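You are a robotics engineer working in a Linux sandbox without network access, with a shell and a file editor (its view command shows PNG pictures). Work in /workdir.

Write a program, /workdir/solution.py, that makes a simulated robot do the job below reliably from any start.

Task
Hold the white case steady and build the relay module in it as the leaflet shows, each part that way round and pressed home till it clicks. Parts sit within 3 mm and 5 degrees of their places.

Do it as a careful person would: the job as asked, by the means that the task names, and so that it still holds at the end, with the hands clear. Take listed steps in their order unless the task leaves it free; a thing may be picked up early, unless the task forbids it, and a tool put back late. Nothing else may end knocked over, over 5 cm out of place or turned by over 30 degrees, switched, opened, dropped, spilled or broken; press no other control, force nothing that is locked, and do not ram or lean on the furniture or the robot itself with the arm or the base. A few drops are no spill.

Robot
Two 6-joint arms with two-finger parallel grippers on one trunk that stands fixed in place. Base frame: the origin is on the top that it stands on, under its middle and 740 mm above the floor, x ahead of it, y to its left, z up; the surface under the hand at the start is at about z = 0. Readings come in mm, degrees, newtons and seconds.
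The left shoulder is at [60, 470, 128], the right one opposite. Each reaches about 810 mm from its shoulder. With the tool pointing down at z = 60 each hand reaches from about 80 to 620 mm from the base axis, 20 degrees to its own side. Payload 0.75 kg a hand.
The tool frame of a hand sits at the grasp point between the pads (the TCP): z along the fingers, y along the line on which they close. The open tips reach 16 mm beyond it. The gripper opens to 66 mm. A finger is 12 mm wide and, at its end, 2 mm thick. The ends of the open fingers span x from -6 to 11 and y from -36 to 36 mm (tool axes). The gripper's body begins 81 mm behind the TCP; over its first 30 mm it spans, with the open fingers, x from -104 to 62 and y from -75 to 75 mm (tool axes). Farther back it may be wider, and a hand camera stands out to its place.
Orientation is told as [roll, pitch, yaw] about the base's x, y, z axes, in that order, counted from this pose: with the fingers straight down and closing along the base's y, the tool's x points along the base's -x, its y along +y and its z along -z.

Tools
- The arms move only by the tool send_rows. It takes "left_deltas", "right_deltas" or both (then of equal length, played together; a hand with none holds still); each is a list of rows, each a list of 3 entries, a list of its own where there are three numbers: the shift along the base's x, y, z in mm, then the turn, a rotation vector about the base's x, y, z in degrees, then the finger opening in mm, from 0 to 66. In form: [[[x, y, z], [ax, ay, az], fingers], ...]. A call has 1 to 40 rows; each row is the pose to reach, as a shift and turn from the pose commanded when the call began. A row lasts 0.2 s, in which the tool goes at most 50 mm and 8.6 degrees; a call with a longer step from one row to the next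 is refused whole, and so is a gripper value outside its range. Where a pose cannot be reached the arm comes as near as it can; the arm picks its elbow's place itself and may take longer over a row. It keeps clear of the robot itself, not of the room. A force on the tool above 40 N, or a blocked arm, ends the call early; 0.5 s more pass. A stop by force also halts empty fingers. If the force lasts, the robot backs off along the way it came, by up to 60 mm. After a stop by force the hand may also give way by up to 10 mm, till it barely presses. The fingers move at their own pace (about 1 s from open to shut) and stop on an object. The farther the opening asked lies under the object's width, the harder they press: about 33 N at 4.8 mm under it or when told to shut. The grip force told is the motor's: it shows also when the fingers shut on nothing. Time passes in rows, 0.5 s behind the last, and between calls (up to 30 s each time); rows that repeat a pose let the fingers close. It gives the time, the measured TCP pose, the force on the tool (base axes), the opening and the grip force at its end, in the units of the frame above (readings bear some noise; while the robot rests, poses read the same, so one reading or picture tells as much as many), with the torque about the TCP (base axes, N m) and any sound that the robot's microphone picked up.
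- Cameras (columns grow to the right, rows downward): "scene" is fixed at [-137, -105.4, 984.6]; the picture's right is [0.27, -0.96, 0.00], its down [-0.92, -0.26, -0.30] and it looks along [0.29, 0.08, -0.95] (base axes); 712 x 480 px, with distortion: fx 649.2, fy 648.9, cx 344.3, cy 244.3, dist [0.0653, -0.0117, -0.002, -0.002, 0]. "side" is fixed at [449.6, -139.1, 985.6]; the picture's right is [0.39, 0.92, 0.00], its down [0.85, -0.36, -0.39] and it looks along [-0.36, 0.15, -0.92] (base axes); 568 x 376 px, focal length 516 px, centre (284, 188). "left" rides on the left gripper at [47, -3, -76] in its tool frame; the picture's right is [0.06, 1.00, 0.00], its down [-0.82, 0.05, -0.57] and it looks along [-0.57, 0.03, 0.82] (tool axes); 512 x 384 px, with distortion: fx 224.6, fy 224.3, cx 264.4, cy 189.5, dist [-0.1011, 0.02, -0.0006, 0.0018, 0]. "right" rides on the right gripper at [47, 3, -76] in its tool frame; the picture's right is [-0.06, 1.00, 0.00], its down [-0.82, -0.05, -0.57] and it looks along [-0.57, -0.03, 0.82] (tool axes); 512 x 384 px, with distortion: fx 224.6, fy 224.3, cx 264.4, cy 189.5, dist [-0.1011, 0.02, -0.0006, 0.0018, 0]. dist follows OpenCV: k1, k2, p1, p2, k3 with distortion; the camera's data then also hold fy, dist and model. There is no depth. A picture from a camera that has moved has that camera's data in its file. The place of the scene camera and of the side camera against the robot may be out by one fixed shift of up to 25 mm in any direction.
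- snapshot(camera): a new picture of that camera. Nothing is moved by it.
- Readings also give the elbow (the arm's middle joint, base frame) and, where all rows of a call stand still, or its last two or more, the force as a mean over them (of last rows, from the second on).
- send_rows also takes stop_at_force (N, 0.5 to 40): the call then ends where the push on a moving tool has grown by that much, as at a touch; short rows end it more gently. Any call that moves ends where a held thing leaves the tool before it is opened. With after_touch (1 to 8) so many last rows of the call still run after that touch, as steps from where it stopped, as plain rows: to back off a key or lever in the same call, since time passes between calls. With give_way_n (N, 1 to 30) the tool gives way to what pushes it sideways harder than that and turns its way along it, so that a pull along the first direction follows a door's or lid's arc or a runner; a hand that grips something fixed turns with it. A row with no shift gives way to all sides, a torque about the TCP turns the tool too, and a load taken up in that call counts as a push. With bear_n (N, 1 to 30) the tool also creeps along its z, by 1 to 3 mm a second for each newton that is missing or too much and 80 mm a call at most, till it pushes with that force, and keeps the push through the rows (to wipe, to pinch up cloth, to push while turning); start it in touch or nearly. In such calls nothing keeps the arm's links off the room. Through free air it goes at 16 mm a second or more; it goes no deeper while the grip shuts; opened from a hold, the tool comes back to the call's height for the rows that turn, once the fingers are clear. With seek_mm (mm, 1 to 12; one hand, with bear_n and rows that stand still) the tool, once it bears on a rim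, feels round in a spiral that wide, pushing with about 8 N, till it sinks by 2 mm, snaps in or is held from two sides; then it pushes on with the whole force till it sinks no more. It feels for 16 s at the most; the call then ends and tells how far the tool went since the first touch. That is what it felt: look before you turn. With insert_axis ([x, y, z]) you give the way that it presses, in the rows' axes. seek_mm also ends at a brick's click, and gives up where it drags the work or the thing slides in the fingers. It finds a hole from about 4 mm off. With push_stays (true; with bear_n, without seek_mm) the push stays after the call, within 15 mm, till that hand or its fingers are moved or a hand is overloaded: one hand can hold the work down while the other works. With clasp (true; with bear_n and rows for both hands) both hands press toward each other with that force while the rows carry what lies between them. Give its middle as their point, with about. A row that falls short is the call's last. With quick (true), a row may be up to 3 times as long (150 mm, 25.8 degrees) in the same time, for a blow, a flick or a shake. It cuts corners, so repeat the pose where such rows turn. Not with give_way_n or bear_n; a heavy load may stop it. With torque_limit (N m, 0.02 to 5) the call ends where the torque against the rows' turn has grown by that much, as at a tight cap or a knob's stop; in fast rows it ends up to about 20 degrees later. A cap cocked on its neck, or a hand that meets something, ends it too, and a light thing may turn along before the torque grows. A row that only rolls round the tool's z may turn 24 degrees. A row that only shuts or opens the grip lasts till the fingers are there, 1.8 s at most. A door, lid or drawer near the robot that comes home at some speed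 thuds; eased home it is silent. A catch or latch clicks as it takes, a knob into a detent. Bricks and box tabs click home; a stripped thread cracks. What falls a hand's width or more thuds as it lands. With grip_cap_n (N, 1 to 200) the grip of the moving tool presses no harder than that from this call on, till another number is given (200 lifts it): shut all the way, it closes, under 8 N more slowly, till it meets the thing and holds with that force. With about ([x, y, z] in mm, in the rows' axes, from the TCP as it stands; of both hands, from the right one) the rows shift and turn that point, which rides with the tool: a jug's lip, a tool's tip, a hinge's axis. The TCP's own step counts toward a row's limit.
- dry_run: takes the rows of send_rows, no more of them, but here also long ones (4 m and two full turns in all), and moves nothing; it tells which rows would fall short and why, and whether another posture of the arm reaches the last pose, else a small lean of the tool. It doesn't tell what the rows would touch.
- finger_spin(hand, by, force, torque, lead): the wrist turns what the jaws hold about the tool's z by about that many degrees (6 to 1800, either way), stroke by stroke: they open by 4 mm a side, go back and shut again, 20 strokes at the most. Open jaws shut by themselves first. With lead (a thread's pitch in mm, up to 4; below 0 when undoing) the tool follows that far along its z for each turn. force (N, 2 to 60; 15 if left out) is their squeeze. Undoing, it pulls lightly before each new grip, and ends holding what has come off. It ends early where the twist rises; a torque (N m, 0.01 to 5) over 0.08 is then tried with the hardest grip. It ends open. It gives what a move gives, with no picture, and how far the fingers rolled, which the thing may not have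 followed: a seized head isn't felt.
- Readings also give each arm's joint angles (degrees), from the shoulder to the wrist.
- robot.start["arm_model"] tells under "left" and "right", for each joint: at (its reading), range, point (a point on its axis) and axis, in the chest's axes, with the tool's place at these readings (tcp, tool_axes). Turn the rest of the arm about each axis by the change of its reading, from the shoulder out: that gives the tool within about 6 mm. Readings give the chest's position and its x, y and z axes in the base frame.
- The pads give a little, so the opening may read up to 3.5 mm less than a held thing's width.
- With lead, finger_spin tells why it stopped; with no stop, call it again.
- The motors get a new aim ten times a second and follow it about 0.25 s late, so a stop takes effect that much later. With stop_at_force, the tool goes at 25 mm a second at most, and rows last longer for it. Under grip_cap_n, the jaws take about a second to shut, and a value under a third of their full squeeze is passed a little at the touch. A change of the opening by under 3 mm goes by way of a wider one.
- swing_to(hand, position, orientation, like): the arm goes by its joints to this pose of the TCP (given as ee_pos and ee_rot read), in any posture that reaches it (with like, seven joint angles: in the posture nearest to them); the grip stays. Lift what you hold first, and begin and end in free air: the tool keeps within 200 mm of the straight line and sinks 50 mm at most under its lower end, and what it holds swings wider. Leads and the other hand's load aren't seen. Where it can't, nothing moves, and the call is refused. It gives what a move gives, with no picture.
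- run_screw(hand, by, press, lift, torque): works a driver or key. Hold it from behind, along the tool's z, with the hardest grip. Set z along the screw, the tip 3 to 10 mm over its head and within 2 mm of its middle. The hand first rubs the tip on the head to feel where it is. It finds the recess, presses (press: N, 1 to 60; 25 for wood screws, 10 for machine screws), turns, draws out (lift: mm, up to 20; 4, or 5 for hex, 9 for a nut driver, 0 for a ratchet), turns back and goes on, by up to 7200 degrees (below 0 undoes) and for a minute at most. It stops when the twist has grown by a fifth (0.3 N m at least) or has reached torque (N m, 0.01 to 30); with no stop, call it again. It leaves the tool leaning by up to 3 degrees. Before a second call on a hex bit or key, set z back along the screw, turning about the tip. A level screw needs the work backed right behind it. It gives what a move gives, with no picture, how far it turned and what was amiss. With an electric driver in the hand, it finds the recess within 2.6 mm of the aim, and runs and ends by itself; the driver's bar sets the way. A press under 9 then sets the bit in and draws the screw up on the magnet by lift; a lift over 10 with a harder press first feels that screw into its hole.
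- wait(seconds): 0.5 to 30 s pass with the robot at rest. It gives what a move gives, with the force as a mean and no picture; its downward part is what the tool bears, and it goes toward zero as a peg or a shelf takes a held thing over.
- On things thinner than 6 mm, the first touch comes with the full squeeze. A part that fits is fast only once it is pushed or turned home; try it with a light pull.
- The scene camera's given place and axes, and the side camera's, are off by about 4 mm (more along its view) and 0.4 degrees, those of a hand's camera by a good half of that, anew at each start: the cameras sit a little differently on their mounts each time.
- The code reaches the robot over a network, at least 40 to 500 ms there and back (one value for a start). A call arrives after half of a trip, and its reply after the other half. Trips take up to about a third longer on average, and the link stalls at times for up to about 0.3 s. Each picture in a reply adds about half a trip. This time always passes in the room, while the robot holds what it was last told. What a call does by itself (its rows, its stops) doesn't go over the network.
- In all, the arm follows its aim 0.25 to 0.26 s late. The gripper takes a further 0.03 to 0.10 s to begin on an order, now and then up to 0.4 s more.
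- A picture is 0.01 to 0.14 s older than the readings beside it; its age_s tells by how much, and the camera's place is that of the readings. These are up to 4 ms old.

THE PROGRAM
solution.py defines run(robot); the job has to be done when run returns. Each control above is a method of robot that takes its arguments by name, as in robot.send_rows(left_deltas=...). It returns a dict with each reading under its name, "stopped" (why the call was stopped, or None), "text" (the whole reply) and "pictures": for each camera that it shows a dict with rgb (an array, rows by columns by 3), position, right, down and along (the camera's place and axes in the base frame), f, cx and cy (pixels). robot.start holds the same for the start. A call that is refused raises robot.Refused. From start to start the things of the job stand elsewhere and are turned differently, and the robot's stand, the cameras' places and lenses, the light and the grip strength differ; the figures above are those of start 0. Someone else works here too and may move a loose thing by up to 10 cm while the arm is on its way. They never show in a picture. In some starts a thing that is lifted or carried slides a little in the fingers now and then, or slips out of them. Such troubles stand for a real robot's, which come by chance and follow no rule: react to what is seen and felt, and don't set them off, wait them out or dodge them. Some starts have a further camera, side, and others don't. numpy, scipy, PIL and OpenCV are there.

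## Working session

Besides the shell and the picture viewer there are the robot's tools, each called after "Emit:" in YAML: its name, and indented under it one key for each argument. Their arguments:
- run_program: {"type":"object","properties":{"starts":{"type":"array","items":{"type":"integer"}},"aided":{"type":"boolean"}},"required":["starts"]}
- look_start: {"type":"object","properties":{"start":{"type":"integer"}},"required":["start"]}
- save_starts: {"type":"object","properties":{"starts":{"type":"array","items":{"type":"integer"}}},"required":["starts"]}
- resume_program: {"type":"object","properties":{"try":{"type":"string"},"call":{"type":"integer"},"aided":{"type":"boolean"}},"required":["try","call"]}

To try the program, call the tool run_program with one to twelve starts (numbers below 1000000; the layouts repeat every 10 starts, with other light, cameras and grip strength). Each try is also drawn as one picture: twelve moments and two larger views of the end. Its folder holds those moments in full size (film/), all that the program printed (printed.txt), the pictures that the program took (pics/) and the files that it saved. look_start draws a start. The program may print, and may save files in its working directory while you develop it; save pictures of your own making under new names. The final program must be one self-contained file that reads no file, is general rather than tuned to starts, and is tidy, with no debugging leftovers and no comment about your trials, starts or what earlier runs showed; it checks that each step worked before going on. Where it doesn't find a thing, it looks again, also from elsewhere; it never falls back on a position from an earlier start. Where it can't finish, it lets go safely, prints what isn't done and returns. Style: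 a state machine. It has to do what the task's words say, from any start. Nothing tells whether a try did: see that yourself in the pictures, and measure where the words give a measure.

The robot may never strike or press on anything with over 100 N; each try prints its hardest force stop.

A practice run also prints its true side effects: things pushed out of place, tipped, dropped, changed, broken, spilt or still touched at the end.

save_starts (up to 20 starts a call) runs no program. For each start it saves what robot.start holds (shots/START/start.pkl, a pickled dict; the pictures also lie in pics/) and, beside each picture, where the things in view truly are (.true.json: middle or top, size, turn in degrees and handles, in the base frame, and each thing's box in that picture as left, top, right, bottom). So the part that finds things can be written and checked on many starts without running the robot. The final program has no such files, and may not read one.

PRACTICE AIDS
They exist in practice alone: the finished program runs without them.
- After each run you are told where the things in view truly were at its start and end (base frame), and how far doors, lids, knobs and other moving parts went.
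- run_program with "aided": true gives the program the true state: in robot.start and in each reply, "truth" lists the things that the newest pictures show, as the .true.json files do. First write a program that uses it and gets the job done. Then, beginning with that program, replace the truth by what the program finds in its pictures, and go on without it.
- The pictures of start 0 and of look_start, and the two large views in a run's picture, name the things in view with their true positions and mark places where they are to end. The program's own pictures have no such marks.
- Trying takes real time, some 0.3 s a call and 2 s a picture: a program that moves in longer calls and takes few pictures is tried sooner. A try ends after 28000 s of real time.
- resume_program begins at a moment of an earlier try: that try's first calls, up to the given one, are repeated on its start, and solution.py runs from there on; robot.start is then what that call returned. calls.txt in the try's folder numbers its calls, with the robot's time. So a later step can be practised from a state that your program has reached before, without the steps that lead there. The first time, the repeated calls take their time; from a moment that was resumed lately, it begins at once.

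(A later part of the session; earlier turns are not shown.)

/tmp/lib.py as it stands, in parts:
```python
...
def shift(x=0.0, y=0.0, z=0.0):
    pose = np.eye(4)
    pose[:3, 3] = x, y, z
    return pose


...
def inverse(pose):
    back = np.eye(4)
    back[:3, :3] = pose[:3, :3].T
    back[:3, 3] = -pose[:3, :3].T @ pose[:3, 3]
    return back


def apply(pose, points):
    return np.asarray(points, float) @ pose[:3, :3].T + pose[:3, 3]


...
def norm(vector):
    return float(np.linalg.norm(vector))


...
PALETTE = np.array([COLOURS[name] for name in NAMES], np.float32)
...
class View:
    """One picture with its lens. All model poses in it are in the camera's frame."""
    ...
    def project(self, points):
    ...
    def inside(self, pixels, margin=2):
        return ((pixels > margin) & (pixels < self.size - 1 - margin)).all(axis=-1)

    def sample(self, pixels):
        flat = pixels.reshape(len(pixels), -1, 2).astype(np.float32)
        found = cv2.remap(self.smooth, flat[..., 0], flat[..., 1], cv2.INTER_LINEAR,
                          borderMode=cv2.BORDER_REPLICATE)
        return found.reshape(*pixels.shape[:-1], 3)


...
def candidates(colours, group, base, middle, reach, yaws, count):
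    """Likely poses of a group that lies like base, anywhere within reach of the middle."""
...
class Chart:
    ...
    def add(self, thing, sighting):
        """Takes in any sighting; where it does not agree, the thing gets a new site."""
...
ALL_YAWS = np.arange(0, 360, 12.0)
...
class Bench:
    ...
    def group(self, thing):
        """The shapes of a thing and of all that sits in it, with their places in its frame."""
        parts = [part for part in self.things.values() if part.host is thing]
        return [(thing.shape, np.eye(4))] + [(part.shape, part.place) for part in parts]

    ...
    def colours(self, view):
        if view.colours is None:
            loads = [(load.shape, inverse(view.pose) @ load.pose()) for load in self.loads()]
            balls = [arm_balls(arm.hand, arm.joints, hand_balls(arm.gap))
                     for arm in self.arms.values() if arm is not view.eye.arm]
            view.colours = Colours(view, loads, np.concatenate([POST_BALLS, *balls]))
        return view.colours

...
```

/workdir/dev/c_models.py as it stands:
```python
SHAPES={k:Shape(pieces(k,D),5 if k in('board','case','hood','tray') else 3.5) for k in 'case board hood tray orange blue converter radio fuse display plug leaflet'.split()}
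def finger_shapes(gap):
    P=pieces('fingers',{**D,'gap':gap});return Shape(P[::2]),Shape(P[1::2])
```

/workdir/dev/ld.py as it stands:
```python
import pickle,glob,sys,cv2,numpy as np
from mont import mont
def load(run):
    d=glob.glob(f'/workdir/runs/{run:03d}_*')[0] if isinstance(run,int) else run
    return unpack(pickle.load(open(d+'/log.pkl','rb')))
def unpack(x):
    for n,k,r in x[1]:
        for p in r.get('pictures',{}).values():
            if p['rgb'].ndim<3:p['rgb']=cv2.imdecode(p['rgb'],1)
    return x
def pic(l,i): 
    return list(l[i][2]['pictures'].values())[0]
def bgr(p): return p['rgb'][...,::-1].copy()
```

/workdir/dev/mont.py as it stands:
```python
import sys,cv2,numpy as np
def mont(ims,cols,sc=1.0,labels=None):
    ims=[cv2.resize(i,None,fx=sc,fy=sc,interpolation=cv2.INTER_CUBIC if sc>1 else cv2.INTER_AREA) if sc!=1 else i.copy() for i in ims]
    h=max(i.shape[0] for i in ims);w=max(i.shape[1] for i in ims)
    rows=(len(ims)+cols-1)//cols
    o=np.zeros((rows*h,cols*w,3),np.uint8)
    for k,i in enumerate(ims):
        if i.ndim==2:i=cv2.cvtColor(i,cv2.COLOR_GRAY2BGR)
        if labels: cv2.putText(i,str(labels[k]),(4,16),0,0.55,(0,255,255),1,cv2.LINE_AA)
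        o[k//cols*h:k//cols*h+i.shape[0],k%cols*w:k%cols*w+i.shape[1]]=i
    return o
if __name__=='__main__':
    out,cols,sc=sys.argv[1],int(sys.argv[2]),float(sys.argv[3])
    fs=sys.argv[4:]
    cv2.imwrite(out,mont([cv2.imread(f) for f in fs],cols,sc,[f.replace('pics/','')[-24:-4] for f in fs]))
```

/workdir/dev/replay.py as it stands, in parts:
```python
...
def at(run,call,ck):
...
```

View /workdir/v/a.png

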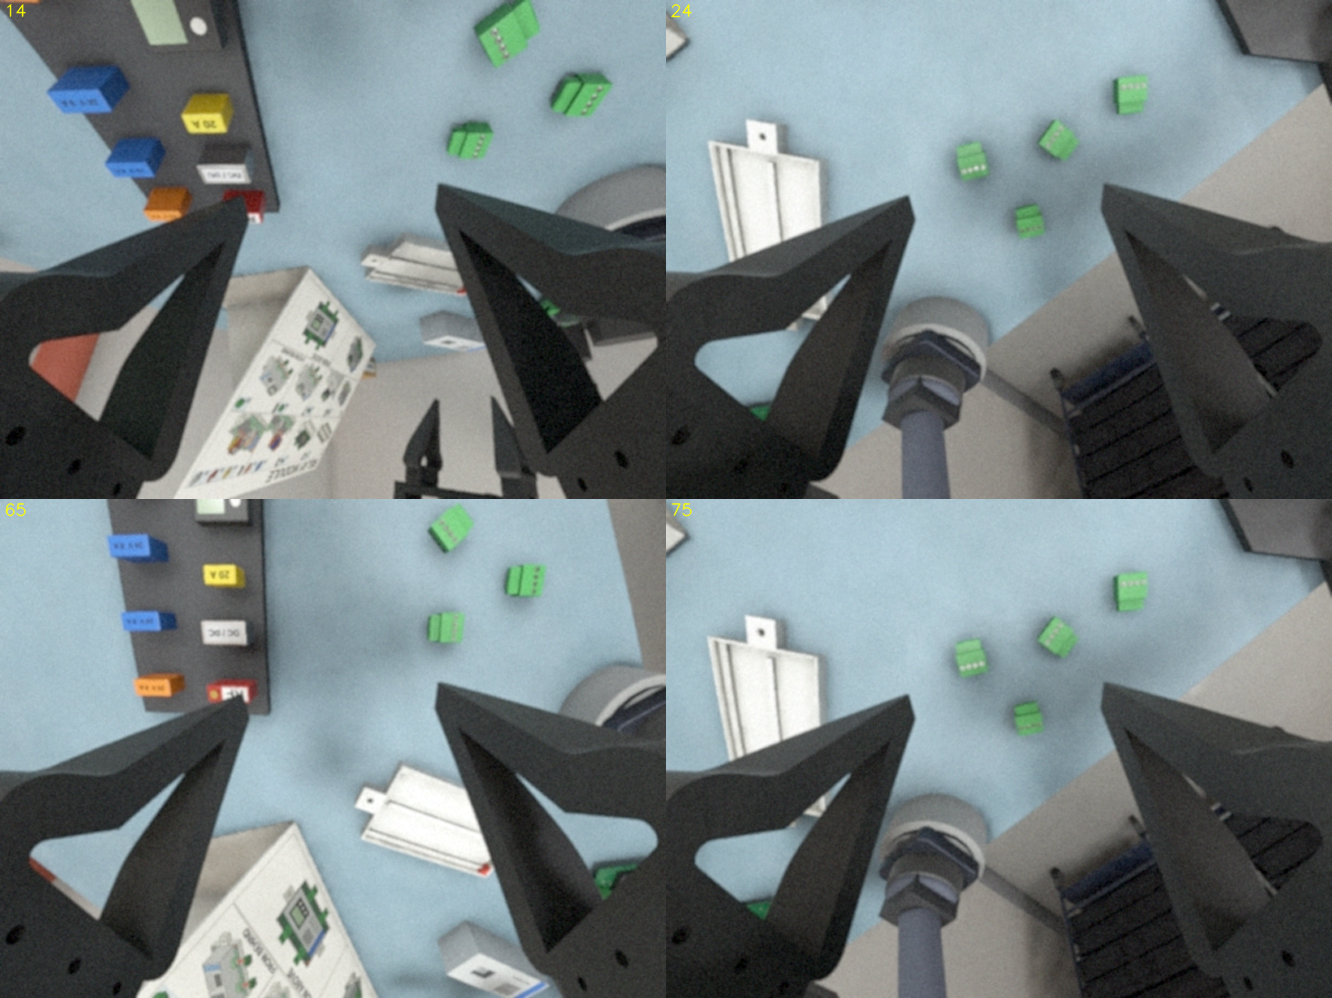

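```bash
cd /workdir/dev && python - <<'E'
from ld import *
s,l=load('/workdir/runs/058_start102')
for i in range(8,26):
    n,k,r=l[i]
    print(i+1,n,[ (kk,len(v)) if isinstance(v,list) else (kk,v) for kk,v in k.items()],r.get('right_ee_pos'),r.get('right_ee_rot'),r.get('left_ee_pos'),r.get('stopped'))
E
cat replay.py; cat ../src/e_kin.py
```

```text
9 send_rows [('right_deltas', 5)] [248.1, -284.9, 166.0] [0.1, 9.8, 40.4] [282.3, 301.7, 212.8] None
10 snapshot [('camera', 'right')] None None None None
11 send_rows [('left_deltas', 12)] [247.9, -285.4, 164.2] [0.1, 10.0, 40.4] [187.9, 50.8, 162.8] None
12 snapshot [('camera', 'left')] None None None None
13 send_rows [('right_deltas', 9)] [143.2, -241.5, 128.3] [0.6, -25.2, 57.2] [187.8, 50.2, 163.3] None
14 snapshot [('camera', 'right')] None None None None
15 send_rows [('left_deltas', 7)] [142.8, -241.8, 127.9] [0.6, -25.2, 57.3] [180.0, 185.4, 169.0] None
16 snapshot [('camera', 'left')] None None None None
17 send_rows [('right_deltas', 8)] [184.2, -318.1, 162.6] [-1.5, 9.3, 57.3] [180.0, 186.8, 168.6] None
18 snapshot [('camera', 'right')] None None None None
19 send_rows [('left_deltas', 14)] [184.8, -317.7, 163.5] [-1.4, 9.3, 57.3] [241.4, 400.6, 128.8] None
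20 snapshot [('camera', 'left')] None None None None
21 send_rows [('left_deltas', 16)] [185.1, -317.4, 164.0] [-1.4, 9.3, 57.2] [72.4, 71.2, 145.9] None
22 snapshot [('camera', 'left')] None None None None
23 send_rows [('right_deltas', 16)] [81.1, -162.0, 164.4] [-0.7, 10.2, 136.9] [71.6, 69.6, 147.0] None
24 snapshot [('camera', 'right')] None None None None
25 send_rows [('left_deltas', 7)] [80.4, -160.7, 164.6] [-0.9, 10.2, 137.1] [63.6, 186.5, 167.7] None
26 snapshot [('camera', 'left')] None None None None
"""offline: job+view at a snapshot call of a run"""
import pickle,glob,json,time,sys
exec(open('/tmp/lib.py').read())
from mont import mont
from ld import load
class Fake:
    def __init__(s,start):s.start=start;s.Refused=Exception;s.log=[];s.notes=[];s.base=0;s.t0=time.time()
def logof(run):return load(sorted(glob.glob(f'/workdir/runs/{run}*'))[0])
def at(run,call,ck):
    global REC
    s,l=logof(run);REC=r=Fake(s);job=restore(*ck)
    for n,k,rep in l[:call]:
        if 'left_ee_pos' in rep:
            for a in job.arms.values():a.read(rep)
    if l[call-1][0]!='snapshot':return job,None
    r.snapshot=lambda camera:l[call-1][2]
    cam=l[call-1][1]['camera']
    if cam in HANDS:return job,job.look(job.arms[cam])
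    v=job.snapshot(cam);v.eye=Eye(job.chart,cam,v.given);return job,v
def draw(view,fits,sc=1.5,gamma=.75):
    o=cv2.resize((255*(view.rgb[...,::-1]/255)**gamma).astype(np.uint8),None,fx=sc,fy=sc,interpolation=cv2.INTER_CUBIC)
    for f in fits:
        e=f.edges
        if e is None:continue
        a=view.project(apply(f.pose,e.points-e.halves*.5));b=view.project(apply(f.pose,e.points+e.halves*.5))
        for p,q,w in zip(a,b,e.weight):cv2.line(o,tuple(np.round(((p+.5)*sc-.5)*16).astype(int)),tuple(np.round(((q+.5)*sc-.5)*16).astype(int)),(0,255,255) if w>.45 else (0,0,255),1,cv2.LINE_AA,4)
    return o
# ----------------------------------------------------------------------------
# Arms: kinematics, the room they take, and ways round obstacles.
# ----------------------------------------------------------------------------

HANDS = ('left', 'right')
FINGERS_DOWN = np.diag([-1.0, 1.0, -1.0, 1.0])
UPPER_ARM, FOREARM, WRIST_TO_TCP = np.array([59.55, 0.0, 300.0]), 300.0, 199.7
JOINT_LOW = np.array([-170.0, -60.0, 12.0, -150.0, -100.0, -172.0])
JOINT_HIGH = np.array([170.0, 68.0, 172.0, 150.0, 123.0, 172.0])
OPEN = 66.0
PAD = shift(3, 0, 10)


def mirror(hand):
    return 1.0 if hand == 'right' else -1.0


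def shoulder(hand):
    return np.array([60.0, -470.0 * mirror(hand), 128.0])


def hinge(axis, angles):
    """Turns about a coordinate axis, for any array of angles."""
    angles = np.radians(angles)
    poses = np.zeros(np.shape(angles) + (4, 4)) + np.eye(4)
    i, j = (axis + 1) % 3, (axis + 2) % 3
    poses[..., i, i] = poses[..., j, j] = np.cos(angles)
    poses[..., j, i], poses[..., i, j] = np.sin(angles), -np.sin(angles)
    return poses


def links(hand, joints):
    """Frames of the upper arm, the forearm, the wrist and the TCP, for one posture or many."""
    sign, angle = mirror(hand), np.asarray(joints, float).T
    upper = shift(*shoulder(hand)) @ hinge(2, sign * angle[0]) @ hinge(1, angle[1])
    fore = upper @ shift(*UPPER_ARM) @ hinge(1, angle[2] - 90) @ hinge(0, sign * angle[3])
    wrist = fore @ shift(FOREARM) @ hinge(1, angle[4])
    return upper, fore, wrist, wrist @ hinge(0, sign * angle[5]) @ shift(WRIST_TO_TCP) @ hinge(1, 90)


def tcp_at(hand, joints):
    return links(hand, joints)[3]


def joints_for(hand, pose, near=np.zeros(6)):
    """Joint angles for a TCP pose, elbow up, the forearm rolled as in near; None if too far."""
    sign = mirror(hand)
    wrist = pose[:3, 3] - WRIST_TO_TCP * pose[:3, 2] - shoulder(hand)
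    upper, reach = norm(UPPER_ARM), norm(wrist)
    if not 20 < reach < upper + FOREARM - 0.1:
        return None
    offset = np.arctan2(UPPER_ARM[0], UPPER_ARM[2])
    at_shoulder = np.arccos((upper ** 2 + reach ** 2 - FOREARM ** 2) / (2 * upper * reach))
    at_elbow = np.arccos((upper ** 2 + FOREARM ** 2 - reach ** 2) / (2 * upper * FOREARM))
    pan, lean, elbow = np.degrees([np.arctan2(wrist[1], wrist[0]),
                                   np.arctan2(norm(wrist[:2]), wrist[2]) - at_shoulder - offset,
                                   np.pi - at_elbow + offset])
    rest = (inverse(turn(z=pan) @ turn(y=lean + elbow - 90)) @ pose @ turn(y=-90))[:3, :3]
    roll, pitch, spin = np.degrees([np.arctan2(rest[1, 0], -rest[2, 0]),
                                    np.arccos(np.clip(rest[0, 0], -1, 1)),
                                    np.arctan2(rest[0, 1], rest[0, 2])])
    joints = np.array([sign * pan, lean, elbow, sign * roll, pitch, sign * spin])
    if abs(wrapped(joints[3] - near[3])) > 90:
        joints[3:] = wrapped(joints[3] + 180), -pitch, wrapped(joints[5] + 180)
    return joints


def reachable(hand, pose, near=np.zeros(6)):
    """Joint angles for a pose, if they lie within the joints' working ranges."""
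    joints = joints_for(hand, pose, near)
    return joints if joints is not None and ((joints > JOINT_LOW) & (joints < JOINT_HIGH)).all() else None


def postures_for(hand, poses, near=np.zeros(6)):
    """Joint angles for the poses in turn, as far as they can be reached."""
    return list(itertools.takewhile(lambda joints: joints is not None, (reachable(hand, pose, near) for pose in poses)))


def jacobian(hand, joints):
    """TCP shift (mm) and turn (degrees) for a degree of each joint."""
    here = tcp_at(hand, joints)
    return np.stack([step_between(here, there) / 0.01 for there in tcp_at(hand, joints + 0.01 * np.eye(6))], axis=1)


def pointing(position, yaw=0.0, pitch=0.0, roll=0.0):
    """A TCP pose with the fingers down, then leant in its own axes."""
    return shift(*position) @ turn(z=yaw) @ FINGERS_DOWN @ turn(y=pitch) @ turn(x=roll)


def beads(first, last, count):
    """Balls (x, y, z, radius) in a row."""
    return np.linspace(first, last, count)


def twins(*balls):
    """Balls with their mirror images across y."""
    return np.r_[np.array(balls, float), np.array(balls) * [1, -1, 1, 1]]


UPPER_BALLS = np.r_[beads([0, 0, 100, 28], [0, 0, 260, 28], 5), twins([0, 28, 300, 26], [60, 22, 300, 28])]
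FORE_BALLS = np.r_[beads([45, 0, 0, 28], [150, 0, 0, 26], 4), [[186, 0, 0, 33], [258, 0, -14, 32]],
                   twins([229, 23, -3, 31], [262, 9, 10, 22], [298, 11, 3, 24])]
WRIST_BALLS = twins([9, 10, -3, 23], [37, 10, 11, 26], [58, 11, 16, 23], [42, 7, -19, 20])
HAND_BALLS = np.r_[beads([10, -64, -94, 15], [10, 64, -94, 15], 7), beads([-11, -65, -94, 15], [-11, 65, -94, 15], 7),
                   [[0, 0, -130, 32], [-42, 0, -122, 18], [50, 0, -81, 14], [32, 0, -98, 12]],
                   twins([-78, 7, -121, 14], [-98, 12, -112, 15])]
TIP_BALLS = np.array([[x, y, z, r] for z, y, r, xs in ((14.5, 1.5, 1.5, (-0.3, 6.9)), (10.5, 1.5, 1.5, (-1.5, 7.6)),
                                                       (6, 2, 2, (-2.3, 7.8)), (1, 3, 3, (-2.8, 7.7)),
                                                       (-6, 4.5, 4.5, (-3.5, 7.5)), (-16, 8, 7.5, (-4, 7)))
                      for x in xs])
ROOT_BALLS = np.array([[-6, 14, -33, 12], [9, 14, -33, 12], [-8, 22, -55, 17], [10, 22, -55, 18]], float)


def both_fingers(balls, opening):
    return twins(*balls + [0, opening / 2, 0, 0])


def hand_balls(opening):
    return np.r_[HAND_BALLS, both_fingers(np.r_[TIP_BALLS, ROOT_BALLS], opening)]


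def placed(frames, balls):
    """Balls carried into the base frame by one frame or many."""
    centres = balls[:, :3] @ np.swapaxes(frames[..., :3, :3], -1, -2) + frames[..., None, :3, 3]
    return np.concatenate([centres, np.broadcast_to(balls[:, 3:], centres.shape[:-1] + (1,))], axis=-1)


def arm_balls(hand, joints, tool_balls):
    groups = UPPER_BALLS, FORE_BALLS, WRIST_BALLS, tool_balls
    return np.concatenate([placed(frame, balls) for frame, balls in zip(links(hand, joints), groups)], axis=-2)


POST_BALLS = np.r_[[[0, 0, 14, 50], [0, 0, 36, 49], [0, 0, 74, 40]], beads([-10, 0, 115, 23], [-198, 0, 640, 23], 24)]
BASE_BALLS = np.array([[60 + x, y, z, r] for y in (-470, 470)
                       for x, z, r in ((0, 15, 66), (0, 60, 66), (0, 130, 60), (-140, 30, 70))])
SHOULDER_BALLS = twins([60, 470, 128, 135])
NO_BALLS = np.zeros((0, 4))
BASE_PLATES = [(shift(60, y) @ turn(z=yaw), np.array([-102.0, -42, 0]), np.array([102.0, 42, 78]))
               for y in (-470, 470) for yaw in (0, 45, 90, 135)]
WALL_Y = 597.0
MARGIN, ARM_GAP = 25.0, 8.0
WAYS_OUT = [unit(np.array([0.0, 0, 1]))] + [unit(np.array([np.cos(angle), np.sin(angle), rise]))
                                            for rise in (2.5, 0.9, 0.15) for angle in np.radians(np.arange(0, 360, 45))]


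def ball_gaps(balls, others):
    nearest = (cdist(balls[..., :3].reshape(-1, 3), others[:, :3]) - others[:, 3]).min(axis=1, initial=np.inf)
    return nearest.reshape(balls.shape[:-1]) - balls[..., 3]


def box_gaps(balls, boxes):
    centres, gaps = balls[..., :3].reshape(-1, 3).T.copy(), np.inf
    for pose, low, high in boxes:
        local = pose[:3, :3].T @ (centres - apply(pose, (low + high) / 2)[:, None])
        beyond = np.abs(local) - (high - low)[:, None] / 2
        gaps = np.minimum(gaps, np.sqrt((np.maximum(beyond, 0) ** 2).sum(axis=0)) + np.minimum(beyond.max(axis=0), 0))
    return (gaps - balls[..., 3].ravel()).reshape(balls.shape[:-1])


class Room:
    """What one arm, with what it holds, has to keep clear of."""

    def __init__(self, hand, tool_balls, boxes, balls=NO_BALLS, load_balls=NO_BALLS):
        self.hand, self.tool_balls, self.loaded = hand, np.r_[tool_balls, load_balls], len(load_balls)
        self.boxes, self.balls = BASE_PLATES + boxes, np.r_[POST_BALLS, BASE_BALLS, balls]

    def clearance(self, postures):
        """The least gap in mm for each posture."""
        whole = arm_balls(self.hand, np.atleast_2d(postures), self.tool_balls)
        upper_arm, balls = np.split(whole, [len(UPPER_BALLS)], axis=1)
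        gripper = whole[:, -len(self.tool_balls):]
        gaps = np.minimum(np.minimum(ball_gaps(balls, self.balls), box_gaps(balls, self.boxes)),
                          balls[..., 2] - balls[..., 3])
        if self.loaded:
            load = np.s_[:, -self.loaded:]
            gaps[load] = np.minimum(gaps[load], ball_gaps(balls[load], SHOULDER_BALLS))
        own = np.linalg.norm(gripper[:, :, None, :3] - upper_arm[:, None, :, :3], axis=-1)
        own = own - gripper[:, :, None, 3] - upper_arm[:, None, :, 3]
        return np.min([gaps.min(axis=1), (WALL_Y - whole[..., 1] - whole[..., 3]).min(axis=1), own.min(axis=(1, 2))],
                      axis=0)

    def way_out(self, start, margin=MARGIN):
        """Postures that lead from a tight spot to where there is more room, upward where that will do."""
        path, lengths = [start], np.arange(6, 73, 6)
        for _ in range(3):
            here, pose, best = self.clearance(path[-1])[0], tcp_at(self.hand, path[-1]), (1.0, [])
            for way in WAYS_OUT if here < margin - 2 else ():
                leg = postures_for(self.hand, [shift(*way * length) @ pose for length in lengths], path[-1])
                gaps = self.clearance([path[-1], *leg])
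                dips = np.maximum.accumulate(np.maximum(min(here, 12) - gaps, 0))
                effort = np.r_[0, lengths][:len(gaps)] * (0.16 - 0.14 * way[2])
                gains = np.minimum(gaps, margin) - here - 8 * dips - effort
                best = max(best, (gains.max(), leg[:gains.argmax()]), key=lambda pair: pair[0])
            path += best[1]
        return path

    def route(self, start, goal):
        """Postures from start to goal: out of any tight spot, through free air, and in again."""
        out, back = self.way_out(start), self.way_out(goal)
        for first, last, margin in ((out, back, MARGIN), ([start], [goal], MARGIN), (out, back, MARGIN / 2)):
            corners = self.crossing(first[-1], last[-1], margin)
            if corners is not None:
                return spaced([*first, *corners, *last[::-1]])
        return None

    def crossing(self, start, goal, margin):
        """Corners of a way from start to goal that keeps the margin, or as much of it as the two ends allow."""
        ends = np.minimum(self.clearance([start, goal]) - 2, margin)
        random = np.random.default_rng(1)

        def raised(joints, height):
            pose = shift(*random.normal(size=2) * height / 4, height) @ tcp_at(self.hand, joints)
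            found = reachable(self.hand, pose, joints)
            return joints if found is None or abs(found[5] - joints[5]) > 90 else found

        def is_free(path):
            spots = tcp_at(self.hand, path)[:, :3, 3]
            away = np.linalg.norm(spots[:, None] - spots[[0, -1]], axis=2)
            needed = np.minimum((ends + 0.15 * away).min(axis=1), margin)
            return all((self.clearance(path[k::5]) >= needed[k::5]).all() for k in range(min(5, len(path))))

        for attempt in range(160):
            heights = random.uniform(0.3, 1, size=2) * min(40 + 15 * attempt, 260)
            corners = [raised(start, heights[0]), raised(goal, heights[1])] if attempt else []
            if attempt > 12 and attempt % 2:
                middle = np.mean(corners, axis=0) + random.normal(size=6) * [15, 10, 10, 8, 15, 50]
                corners.insert(1, np.clip(middle, JOINT_LOW, JOINT_HIGH))
            if is_free(spaced([start, *corners, goal])):
                return corners
        return None


def spaced(corners):
    """Postures at most 1.5 degrees apart along straight lines between the corners."""
    rates = np.array([1, 1, 1, 0.6, 0.6, 0.4]) / 1.5
    return np.concatenate([corners[:1]] + [np.linspace(a, b, int(np.abs((b - a) * rates).max()) + 2)[1:]
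                                           for a, b in zip(corners, corners[1:])])
```

```bash
cd /workdir/dev && cat > q.py <<'E'
from replay import *
job,v=at('058_start102',12,('058_start102',6))
C=job.colours(v)
def cm(C):
    pal=np.array([[200,180,140],[255,255,255],[40,40,40],[0,200,0],[255,0,0],[0,0,255],[0,128,255],[0,255,255]],float)
    o=np.maximum(C.maps,0)@pal;o[C.maps[...,0]<0]=(128,0,128);return np.clip(o,0,255).astype(np.uint8)
print(candidates(C,job.group(job.case),shift(),np.array([188,32.]),130,ALL_YAWS,6)[0][0])
job2,v2=at('058_start102',16,('058_start102',6));C2=job2.colours(v2)
cv2.imwrite('/workdir/v/a.png',np.vstack([np.hstack([v.rgb[...,::-1].astype(np.uint8),cm(C)]),np.hstack([v2.rgb[...,::-1].astype(np.uint8),cm(C2)])]))
print(PALETTE[0]);print(v.rgb[30:40,60:70].mean((0,1)),v.rgb[30:40,400:410].mean((0,1)))
E
timeout 100 python q.py
```

```text
0.45561477655513616
[122. 154. 178.]
[145.2 163.  161. ] [165.5 181.7 178.4]
```

View /workdir/v/a.png

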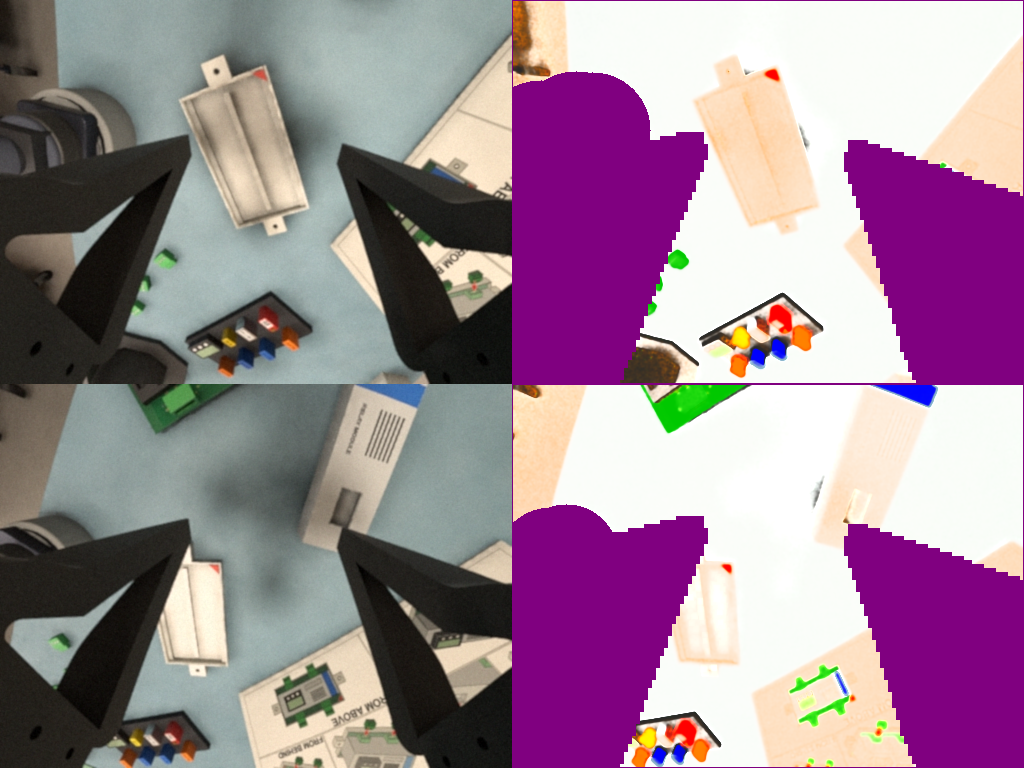

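```bash
cd /workdir/dev && cat ../src/d_view.py; sed -n 1,30p ../src/c_models.py; cat ld.py
```

```text
# ----------------------------------------------------------------------------
# Seeing: fitting a model's edges to a picture gives its pose in the camera.
# ----------------------------------------------------------------------------


class View:
    """One picture with its lens. All model poses in it are in the camera's frame."""

    def __init__(self, picture):
        self.rgb = np.asarray(picture['rgb'], np.float32)
        self.smooth = cv2.GaussianBlur(self.rgb, (0, 0), 0.7)
        self.size = np.array(self.rgb.shape[1::-1])
        self.focal = np.array([picture['f'], picture.get('fy', picture['f'])])
        self.centre = np.array([picture['cx'], picture['cy']])
        self.dist = np.array(picture.get('dist', np.zeros(5)), float)
        axes = np.array([picture['right'], picture['down'], picture['along']], float).T
        self.given = shift(*picture['position'])
        self.given[:3, :3] = Rotation.from_matrix(axes).as_matrix()
        self.eye, self.fingers, self.colours = None, [], None

    @property
    def pose(self):
        return self.eye.pose() if self.eye else self.given

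    def project(self, points):
        depth = np.maximum(points[..., 2], 1.0)
        x, y = points[..., 0] / depth, points[..., 1] / depth
        k1, k2, p1, p2, k3 = self.dist[:5]
        r2 = np.minimum(x * x + y * y, 4.0)
        gain = 1 + r2 * (k1 + r2 * (k2 + r2 * k3))
        u = x * gain + 2 * p1 * x * y + p2 * (r2 + 2 * x * x)
        v = y * gain + 2 * p2 * x * y + p1 * (r2 + 2 * y * y)
        return np.stack([u, v], axis=-1) * self.focal + self.centre

    def inside(self, pixels, margin=2):
        return ((pixels > margin) & (pixels < self.size - 1 - margin)).all(axis=-1)

    def sample(self, pixels):
        flat = pixels.reshape(len(pixels), -1, 2).astype(np.float32)
        found = cv2.remap(self.smooth, flat[..., 0], flat[..., 1], cv2.INTER_LINEAR,
                          borderMode=cv2.BORDER_REPLICATE)
        return found.reshape(*pixels.shape[:-1], 3)


def crowding(middles, spans):
    """How many of the lengths lie on top of each one in the picture, itself included."""
    ways, apart = unit(spans), middles - middles[:, None]
    along = np.abs((apart * ways[:, None]).sum(axis=2))
    across = np.abs(apart[..., 0] * ways[:, 1:] - apart[..., 1] * ways[:, :1])
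    overlap = np.clip(1 - along / np.linalg.norm(spans, axis=1), 0, 1)
    return (overlap * np.exp(-0.5 * (across / 1.5) ** 2) * (np.abs(ways @ ways.T) > 0.97)).sum(axis=1)


class Edges:
    """The lengths of edge that a group of bodies should show, and the contrast across each."""

    def __init__(self, view, group, pose, others, up, is_held=False):
        bodies = [(shape, pose @ place) for shape, place in group] + list(others)
        points = np.concatenate([apply(place, shape.points) for shape, place in group])
        halves = np.concatenate([shape.halves @ place[:3, :3].T for shape, place in group])
        seen, half = apply(pose, points), halves @ pose[:3, :3].T
        span = view.project(seen + half) - view.project(seen - half)
        keep = np.flatnonzero(view.inside(view.project(seen), 4) & (seen[:, 2] > 20)
                              & (np.linalg.norm(span, axis=1) > 1.5))
        distance = np.linalg.norm(seen[keep], axis=1)
        keep = keep[cast(bodies + view.fingers, np.zeros(3), unit(seen[keep]))[0] > distance - 0.6]
        rays, across = unit(seen[keep]), unit(np.cross(seen[keep], half[keep]))
        rays = np.r_[rays + across * 1.3 / view.focal[0], rays - across * 1.3 / view.focal[0]]
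        depth, colour, normal = cast(bodies + view.fingers, np.zeros(3), rays)
        level = np.where(normal.any(axis=1), np.abs(normal @ up), 1.0)
        shade = np.log(PALETTE[colour] * (SIDE_SHADE + (1 - SIDE_SHADE) * level)[:, None] + 15)
        n = len(keep)
        contrast = shade[:n] - shade[n:]
        same = colour[:n] == colour[n:]
        height = (rays * normal).sum(axis=1) * np.minimum(depth, 1e4)
        flat = same & ((normal[:n] * normal[n:]).sum(axis=1) > 0.9) & (np.abs(height[:n] - height[n:]) < 2)
        own = NAMES.index('finger') in group[0][0].colours
        at_finger = (colour[:n] == NAMES.index('finger')) | (colour[n:] == NAMES.index('finger'))
        good = ~flat & (~same if own else ~at_finger | (is_held & (np.abs(contrast).max(axis=1) > 1)))
        keep = keep[good]
        self.points, self.halves = points[keep], halves[keep]
        self.across = across[good] @ pose[:3, :3]
        shiny = colour == NAMES.index('silver')
        self.contrast, self.same = contrast[good], (same | shiny[:n] | shiny[n:])[good]
        self.worth = (np.clip(np.linalg.norm(span[keep], axis=1) / 8, 0.3, 1) * np.where(self.same, 0.5, 1)
                      / crowding(view.project(seen[keep]), span[keep]))
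        self.pixels = self.normals = self.peaks = self.spots = self.reach = None

    def measure(self, view, pose, reach):
        """Samples the picture across each length: how much each offset looks like that edge."""
        seen, half = apply(pose, self.points), self.halves @ pose[:3, :3].T
        self.pixels = view.project(seen)
        span = (view.project(seen + half) - view.project(seen - half)) / 2
        self.normals = unit(span)[:, ::-1] * [1, -1]
        towards = view.project(seen + 0.1 * self.across @ pose[:3, :3].T) - self.pixels
        self.normals *= np.sign((towards * self.normals).sum(axis=1))[:, None]
        offsets, taps = np.arange(-reach - 2, reach + 3), np.linspace(-0.75, 0.75, 5)
        grid = (self.pixels[:, None, None] + self.normals[:, None, None] * offsets[:, None, None]
                + span[:, None, None] * taps[:, None])
        profile = view.sample(grid).mean(axis=2)
        rise = profile[:, 2:] - profile[:, :-2]
        relative = rise / ((profile[:, 2:] + profile[:, :-2]) / 2 + 25)
        brightness = self.contrast.mean(axis=1)
        hue = self.contrast - brightness[:, None]
        sure = np.where(self.same, 0.0, np.clip(np.abs(brightness) / 0.5, 0, 1))
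        light = relative.mean(axis=2) * np.where(brightness < 0, -1, 1)[:, None]
        wrong_way = np.where(self.same, 0.7, 0.6 - 1.1 * sure)[:, None]
        tint = (relative * unit(hue)[:, None]).sum(axis=2)
        tinted = np.clip(np.linalg.norm(hue, axis=1) / 0.3, 0, 1)[:, None]
        response = (np.where(light > 0, light, -light * wrong_way) * (1 - 0.6 * tinted * (1 - sure[:, None]))
                    + 1.5 * tinted * tint)
        peak = (response[:, 1:-1] > response[:, :-2]) & (response[:, 1:-1] >= response[:, 2:])
        strength = np.clip((response[:, 1:-1] - 0.02) / 0.12, 0, 1) * view.inside(grid[:, 2:-2, 2], 1)
        rival = cv2.dilate(response.astype(np.float32), np.ones((1, 9), np.uint8))[:, 1:-1]
        self.peaks = strength * peak * np.clip(response[:, 1:-1] / np.maximum(rival, 1e-6), 0, 1)
        steepest = summit(np.linalg.norm(rise, axis=2), 1.5)
        self.spots = offsets[2:-2] + np.where(np.abs(steepest) < 1.3, steepest, summit(response))
        self.reach = reach

    def offsets(self, view, pose):
        return ((view.project(apply(pose, self.points)) - self.pixels) * self.normals).sum(axis=1)

    def slopes(self, view, pose, pivot):
        """Change of each offset with a twist of the group about a frame of its own."""
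        base = self.offsets(view, pose)
        nudged = [pose @ pivot @ from_twist(0.01 * axis) @ inverse(pivot) for axis in np.eye(6)]
        return base, np.stack([self.offsets(view, p) - base for p in nudged], axis=1) / 0.01

    def match(self, offsets, blur):
        """For each length, the residual to the edges found near it, and a weight."""
        gaps = self.spots - offsets[:, None]
        odds = self.peaks * np.exp(-0.5 * (gaps / blur) ** 2)
        total = odds.sum(axis=1)
        return (odds * gaps).sum(axis=1) / (total + 1e-9), total / (total + 0.25)


def summit(values, limit=0.5):
    """Sub-sample place of the top of a parabola through each three neighbours."""
    curve = 2 * values[:, 1:-1] - values[:, :-2] - values[:, 2:]
    place = 0.5 * (values[:, 2:] - values[:, :-2]) / np.maximum(curve, 1e-6)
    return np.where(curve > 0, np.clip(place, -limit, limit), limit)


@dataclass
class Fit:
    pose: np.ndarray           # in the camera's frame
    support: float = 0.0       # how much of the model's edges the picture shows
    count: int = 0             # lengths of edge in sight
    seen: np.ndarray = None    # in the base frame
    quality: float = 0.0       # by edges and colours together
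    in_sight: float = 0.0      # the share of its colours that nothing hides
    lead: float = 0.0          # in quality, over the other ways round
    face: int = 0              # that the thing lies on


def fit(view, group, guess, doubt, others=(), pivot=None, up=None, reach=10, is_held=False):
    """Refines the pose of a rigid group of bodies in the camera's frame.

    doubt: how far off the guess may be (mm and degrees, in the pivot's axes).
    is_held: whether edges that are seen against a finger count too.
    """
    pivot = shift(*group[0][0].middle) if pivot is None else pivot
    up = guess[:3, 2] if up is None else up
    doubt, twist = np.array(doubt, float), np.zeros(6)

    def posed(values):
        return guess @ pivot @ from_twist(values) @ inverse(pivot)

    rounds = ((reach, (2.5, 1.8, 1.4)), (5, (1.4, 1.1, 0.9)), (3, (0.9, 0.8, 0.8)))
    for number, (span, blurs) in enumerate(rounds):
        if number < 2:
            edges = Edges(view, group, posed(twist), others, up, is_held)
            if len(edges.points) < 8:
                return Fit(guess)
            worth = edges.worth
        edges.measure(view, posed(twist), span)
        if number == 0 and reach > 4:
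            twist = best_start(edges, edges.slopes(view, guess, pivot)[1], doubt, worth)
        for blur in blurs:
            offsets, slopes = edges.slopes(view, posed(twist), pivot)
            residual, weight = edges.match(offsets, blur)
            weighted = slopes.T * (weight * worth)
            information = weighted @ slopes + np.diag(doubt ** -2.0)
            twist = twist + np.linalg.solve(information, weighted @ residual - twist / doubt ** 2)
    _, weight = edges.match(edges.offsets(view, posed(twist)), 0.8)
    return Fit(posed(twist), float(weight @ worth / worth.sum() / 0.8), len(worth))


def best_start(edges, slopes, doubt, worth):
    """The twist that lays most edges on the picture's, by sampling ever nearer the best ones."""
    random = np.random.default_rng(0)
    rows = np.arange(len(worth))[:, None]
    field = np.pad(edges.peaks, ((0, 0), (1, 1))).astype(np.float32)
    best, scale = np.zeros((1, 6)), 1.0
    for count, width in ((2500, 1.6), (900, 1.3), (500, 1.0)):
        trials = np.r_[best, best[random.integers(len(best), size=count)]
                       + random.normal(size=(count, 6)) * doubt * scale]
        soft = np.minimum(cv2.GaussianBlur(field, (9, 1), width) * 2.5 * width, 1) * worth[:, None]
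        soft[:, [0, -1]] = 0
        columns = np.clip(np.rint(slopes @ trials.T).astype(int) + edges.reach + 1, 0, field.shape[1] - 1)
        score = soft[rows, columns].sum(axis=0) / worth.sum() - 0.004 * ((trials / doubt) ** 2).sum(axis=1)
        best, scale = trials[np.argsort(-score)[:12]], scale * 0.35
    return best[0]
# ----------------------------------------------------------------------------
# The models. A thing's x is along the case, away from the red corner; its y
# points to the back; its z is up from its underside.
# ----------------------------------------------------------------------------

SIDES = (-1, 1)
PLUG_POLES = np.linspace(-7.7, 7.7, 4)


def slab(half_x, half_y, z0, z1, colour):
    return box(-half_x, half_x, -half_y, half_y, z0, z1, colour)


def pocketed(x0, x1, half_y, z0, z1, floor, pockets, colour):
    """A block with pockets, each given by its middle's x, its half width and its half length."""
    pieces = []
    for x, width, length in pockets:
        pieces += [box(x0, x - width, -half_y, half_y, z0, z1, colour),
                   box(x - width, x + width, -length, length, 0.1, floor, colour)]
        pieces += [box(x - width, x + width, side * length, side * half_y, z0, z1, colour) for side in SIDES]
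        x0 = x + width
    return pieces + [box(x0, x1, -half_y, half_y, z0, z1, colour)]


def case_pieces():
    pieces = [slab(77, 42.5, 0, 2.5, 'white'), slab(70.2, 2.8, 2.5, 7.4, 'white'),
              prism([(-77, 42.5), (-77, 31.6), (-66.1, 42.5)], 2.5, 14, 'key')]
    for side in SIDES:
        pieces += [box(-80, 80, side * 42.5, side * 46, 0, 14, 'white'),
                   box(side * 77, side * 80, -42.5, 42.5, 0, 14, 'white'),
import pickle,glob,sys,cv2,numpy as np
from mont import mont
def load(run):
    d=glob.glob(f'/workdir/runs/{run:03d}_*')[0] if isinstance(run,int) else run
    return unpack(pickle.load(open(d+'/log.pkl','rb')))
def unpack(x):
    for n,k,r in x[1]:
        for p in r.get('pictures',{}).values():
            if p['rgb'].ndim<3:p['rgb']=cv2.imdecode(p['rgb'],1)
    return x
def pic(l,i): 
    return list(l[i][2]['pictures'].values())[0]
def bgr(p): return p['rgb'][...,::-1].copy()
```

```bash
cd /workdir/dev && cat > q.py <<'E'
from replay import *
def tab(p):
    v=View(p);xs,ys=np.meshgrid(np.arange(40,331,10.),np.arange(-380,381,10.));P=np.c_[xs.ravel(),ys.ravel(),0*xs.ravel()]
    c=apply(inverse(v.given),P);px=v.project(c);ok=v.inside(px)&(c[:,2]>0.7*np.linalg.norm(c[:,:2],axis=1))
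    L=np.log(v.sample(px[ok][None])[0]+8);L=L[L[:,2]>4.2]
    ch=L[:,:2]-L[:,2:]
    m=np.median(ch,axis=0)
    near=(np.abs(ch-m)<[.08,.06]).all(1)
    return m,near.mean(),len(L),np.median(L[near],axis=0) if near.any() else 0
R=[]
import os
seen=set()
for d in sorted(glob.glob('/workdir/runs/0[45]*'))+sorted(glob.glob('/workdir/shots/*')):
    st=d.split('start')[-1].split('/')[-1]
    if st in seen:continue
    for cam in('scene','side','left','right'):
        f=f'{d}/pics/000_{cam}'
        if not os.path.exists(f+'.png'):continue
        seen.add(st)
        p=json.load(open(f+'.json'));p=p.get('camera',p) if isinstance(p.get('camera'),dict) else p
        p['rgb']=cv2.imread(f+'.png')[...,::-1]
        try:m,share,n,L=tab(p)
        except Exception as e:print(d,cam,e,list(p));continue
        R.append((st,cam,*m,share,n,np.mean(L)))
print(len(R),len(seen))
np.set_printoptions(precision=2)
for cam in('scene','side','left','right'):
    A=np.array([r[2:] for r in R if r[1]==cam])
    print(cam,len(A));print(np.percentile(A,[0,2,10,50,90,98,100],axis=0).T)
for r in R:
    if r[2]>-.17 or r[3]>-.04 or r[4]<.45:print(r[0],r[1],np.array(r[2:]))
E
timeout 300 python q.py 2>&1 | tail -70
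```

```text
394 100
scene 100
[[  -0.42   -0.34   -0.29   -0.25   -0.18   -0.14   -0.11]
 [  -0.14   -0.11   -0.1    -0.08   -0.04   -0.02   -0.02]
 [   0.57    0.6     0.66    0.74    0.78    0.82    0.82]
 [1417.   1560.86 1812.5  2075.5  2212.2  2259.06 2273.  ]
 [   4.74    4.75    4.81    4.93    5.05    5.14    5.18]]
side 100
[[  -0.37   -0.36   -0.31   -0.26   -0.19   -0.17   -0.14]
 [  -0.15   -0.13   -0.1    -0.08   -0.04   -0.03   -0.02]
 [   0.46    0.53    0.59    0.69    0.75    0.78    0.79]
 [1105.   1512.94 1564.9  1783.   2059.2  2142.28 2289.  ]
 [   4.58    4.68    4.79    4.92    5.1     5.2     5.35]]
left 100
[[ -0.4   -0.36  -0.31  -0.25  -0.19  -0.16  -0.07]
 [ -0.14  -0.12  -0.11  -0.07  -0.04  -0.03   0.02]
 [  0.26   0.53   0.65   0.83   0.95   1.     1.  ]
 [ 25.   329.16 358.   425.5  782.2  889.36 925.  ]
 [  4.47   4.67   4.72   4.87   5.06   5.12   5.29]]
right 94
[[ -0.35  -0.33  -0.31  -0.24  -0.16  -0.13  -0.1 ]
 [ -0.13  -0.12  -0.11  -0.07  -0.03  -0.02  -0.01]
 [  0.54   0.55   0.62   0.77   0.89   1.     1.  ]
 [ 19.    33.46 114.2  374.   678.7  817.12 840.  ]
 [  4.45   4.7    4.83   4.97   5.14   5.22   5.26]]
55 right [ -0.17  -0.04   0.79 146.     5.05]
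57 side [  -0.19   -0.04    0.74 1569.      4.74]
57 right [ -0.13  -0.02   0.75 707.     4.94]
63 scene [  -0.18   -0.03    0.76 2142.      5.01]
65 scene [  -0.17   -0.03    0.65 2200.      5.02]
65 side [  -0.16   -0.04    0.53 2072.      5.17]
65 left [ -0.16  -0.04   0.73 767.     5.06]
67 side [  -0.14   -0.03    0.46 1819.      5.15]
70 right [ -0.1   -0.03   0.6  774.     4.99]
75 side [  -0.18   -0.03    0.56 1645.      4.96]
75 right [ -0.14  -0.03   0.71 455.     5.08]
77 right [ -0.17  -0.03   0.81 581.     4.89]
87 scene [  -0.17   -0.04    0.76 1620.      4.85]
10 side [  -0.21   -0.04    0.68 1759.      4.96]
10 left [ -0.19  -0.04   0.54 347.     4.9 ]
15 right [ -0.17  -0.04   0.7  654.     5.19]
90 side [  -0.17   -0.02    0.6  1882.      5.08]
90 right [ -0.15  -0.04   0.74 397.     5.06]
98 right [ -0.14  -0.03   0.65 540.     4.82]
101 right [ -0.19  -0.04   0.72 600.     4.98]
102 scene [  -0.16   -0.02    0.74 2109.      5.04]
102 left [ -0.07   0.02   0.92 372.     4.99]
104 right [ -0.16  -0.04   0.84 543.     4.83]
1001 scene [  -0.17   -0.02    0.73 2175.      4.95]
1001 left [ -0.16  -0.03   0.73 766.     4.98]
1004 left [ -0.17  -0.04   0.71 420.     5.03]
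1004 right [ -0.13  -0.03   0.76 630.     5.13]
1005 left [ -0.23  -0.08   0.26 372.     5.04]
1006 scene [  -0.17   -0.04    0.76 2124.      4.96]
1006 left [ -0.19  -0.03   0.92 655.     4.47]
1006 right [ -0.15  -0.02   0.78 315.     4.92]
1013 left [ -0.21  -0.03   0.99 335.     4.77]
1017 scene [  -0.11   -0.03    0.73 2114.      4.95]
1018 scene [  -0.16   -0.04    0.73 1417.      4.92]
1018 right [ -0.18  -0.04   0.82 163.     4.89]
13 scene [  -0.14   -0.03    0.75 2007.      4.94]
3 right [ -0.17  -0.02   0.82 389.     4.88]
4 scene [  -0.14   -0.02    0.81 1946.      4.83]
5 scene [  -0.21   -0.03    0.68 2262.      5.13]
5 side [  -0.21   -0.04    0.6  1990.      5.11]
5 left [ -0.23  -0.04   0.7  776.     5.09]
5 right [ -0.13  -0.01   0.72 533.     5.08]
8 scene [  -0.19   -0.04    0.73 1554.      4.83]
8 left [ -0.2   -0.03   0.9  746.     4.74]
8 right [ -0.14  -0.02   0.72 309.     4.92]
```

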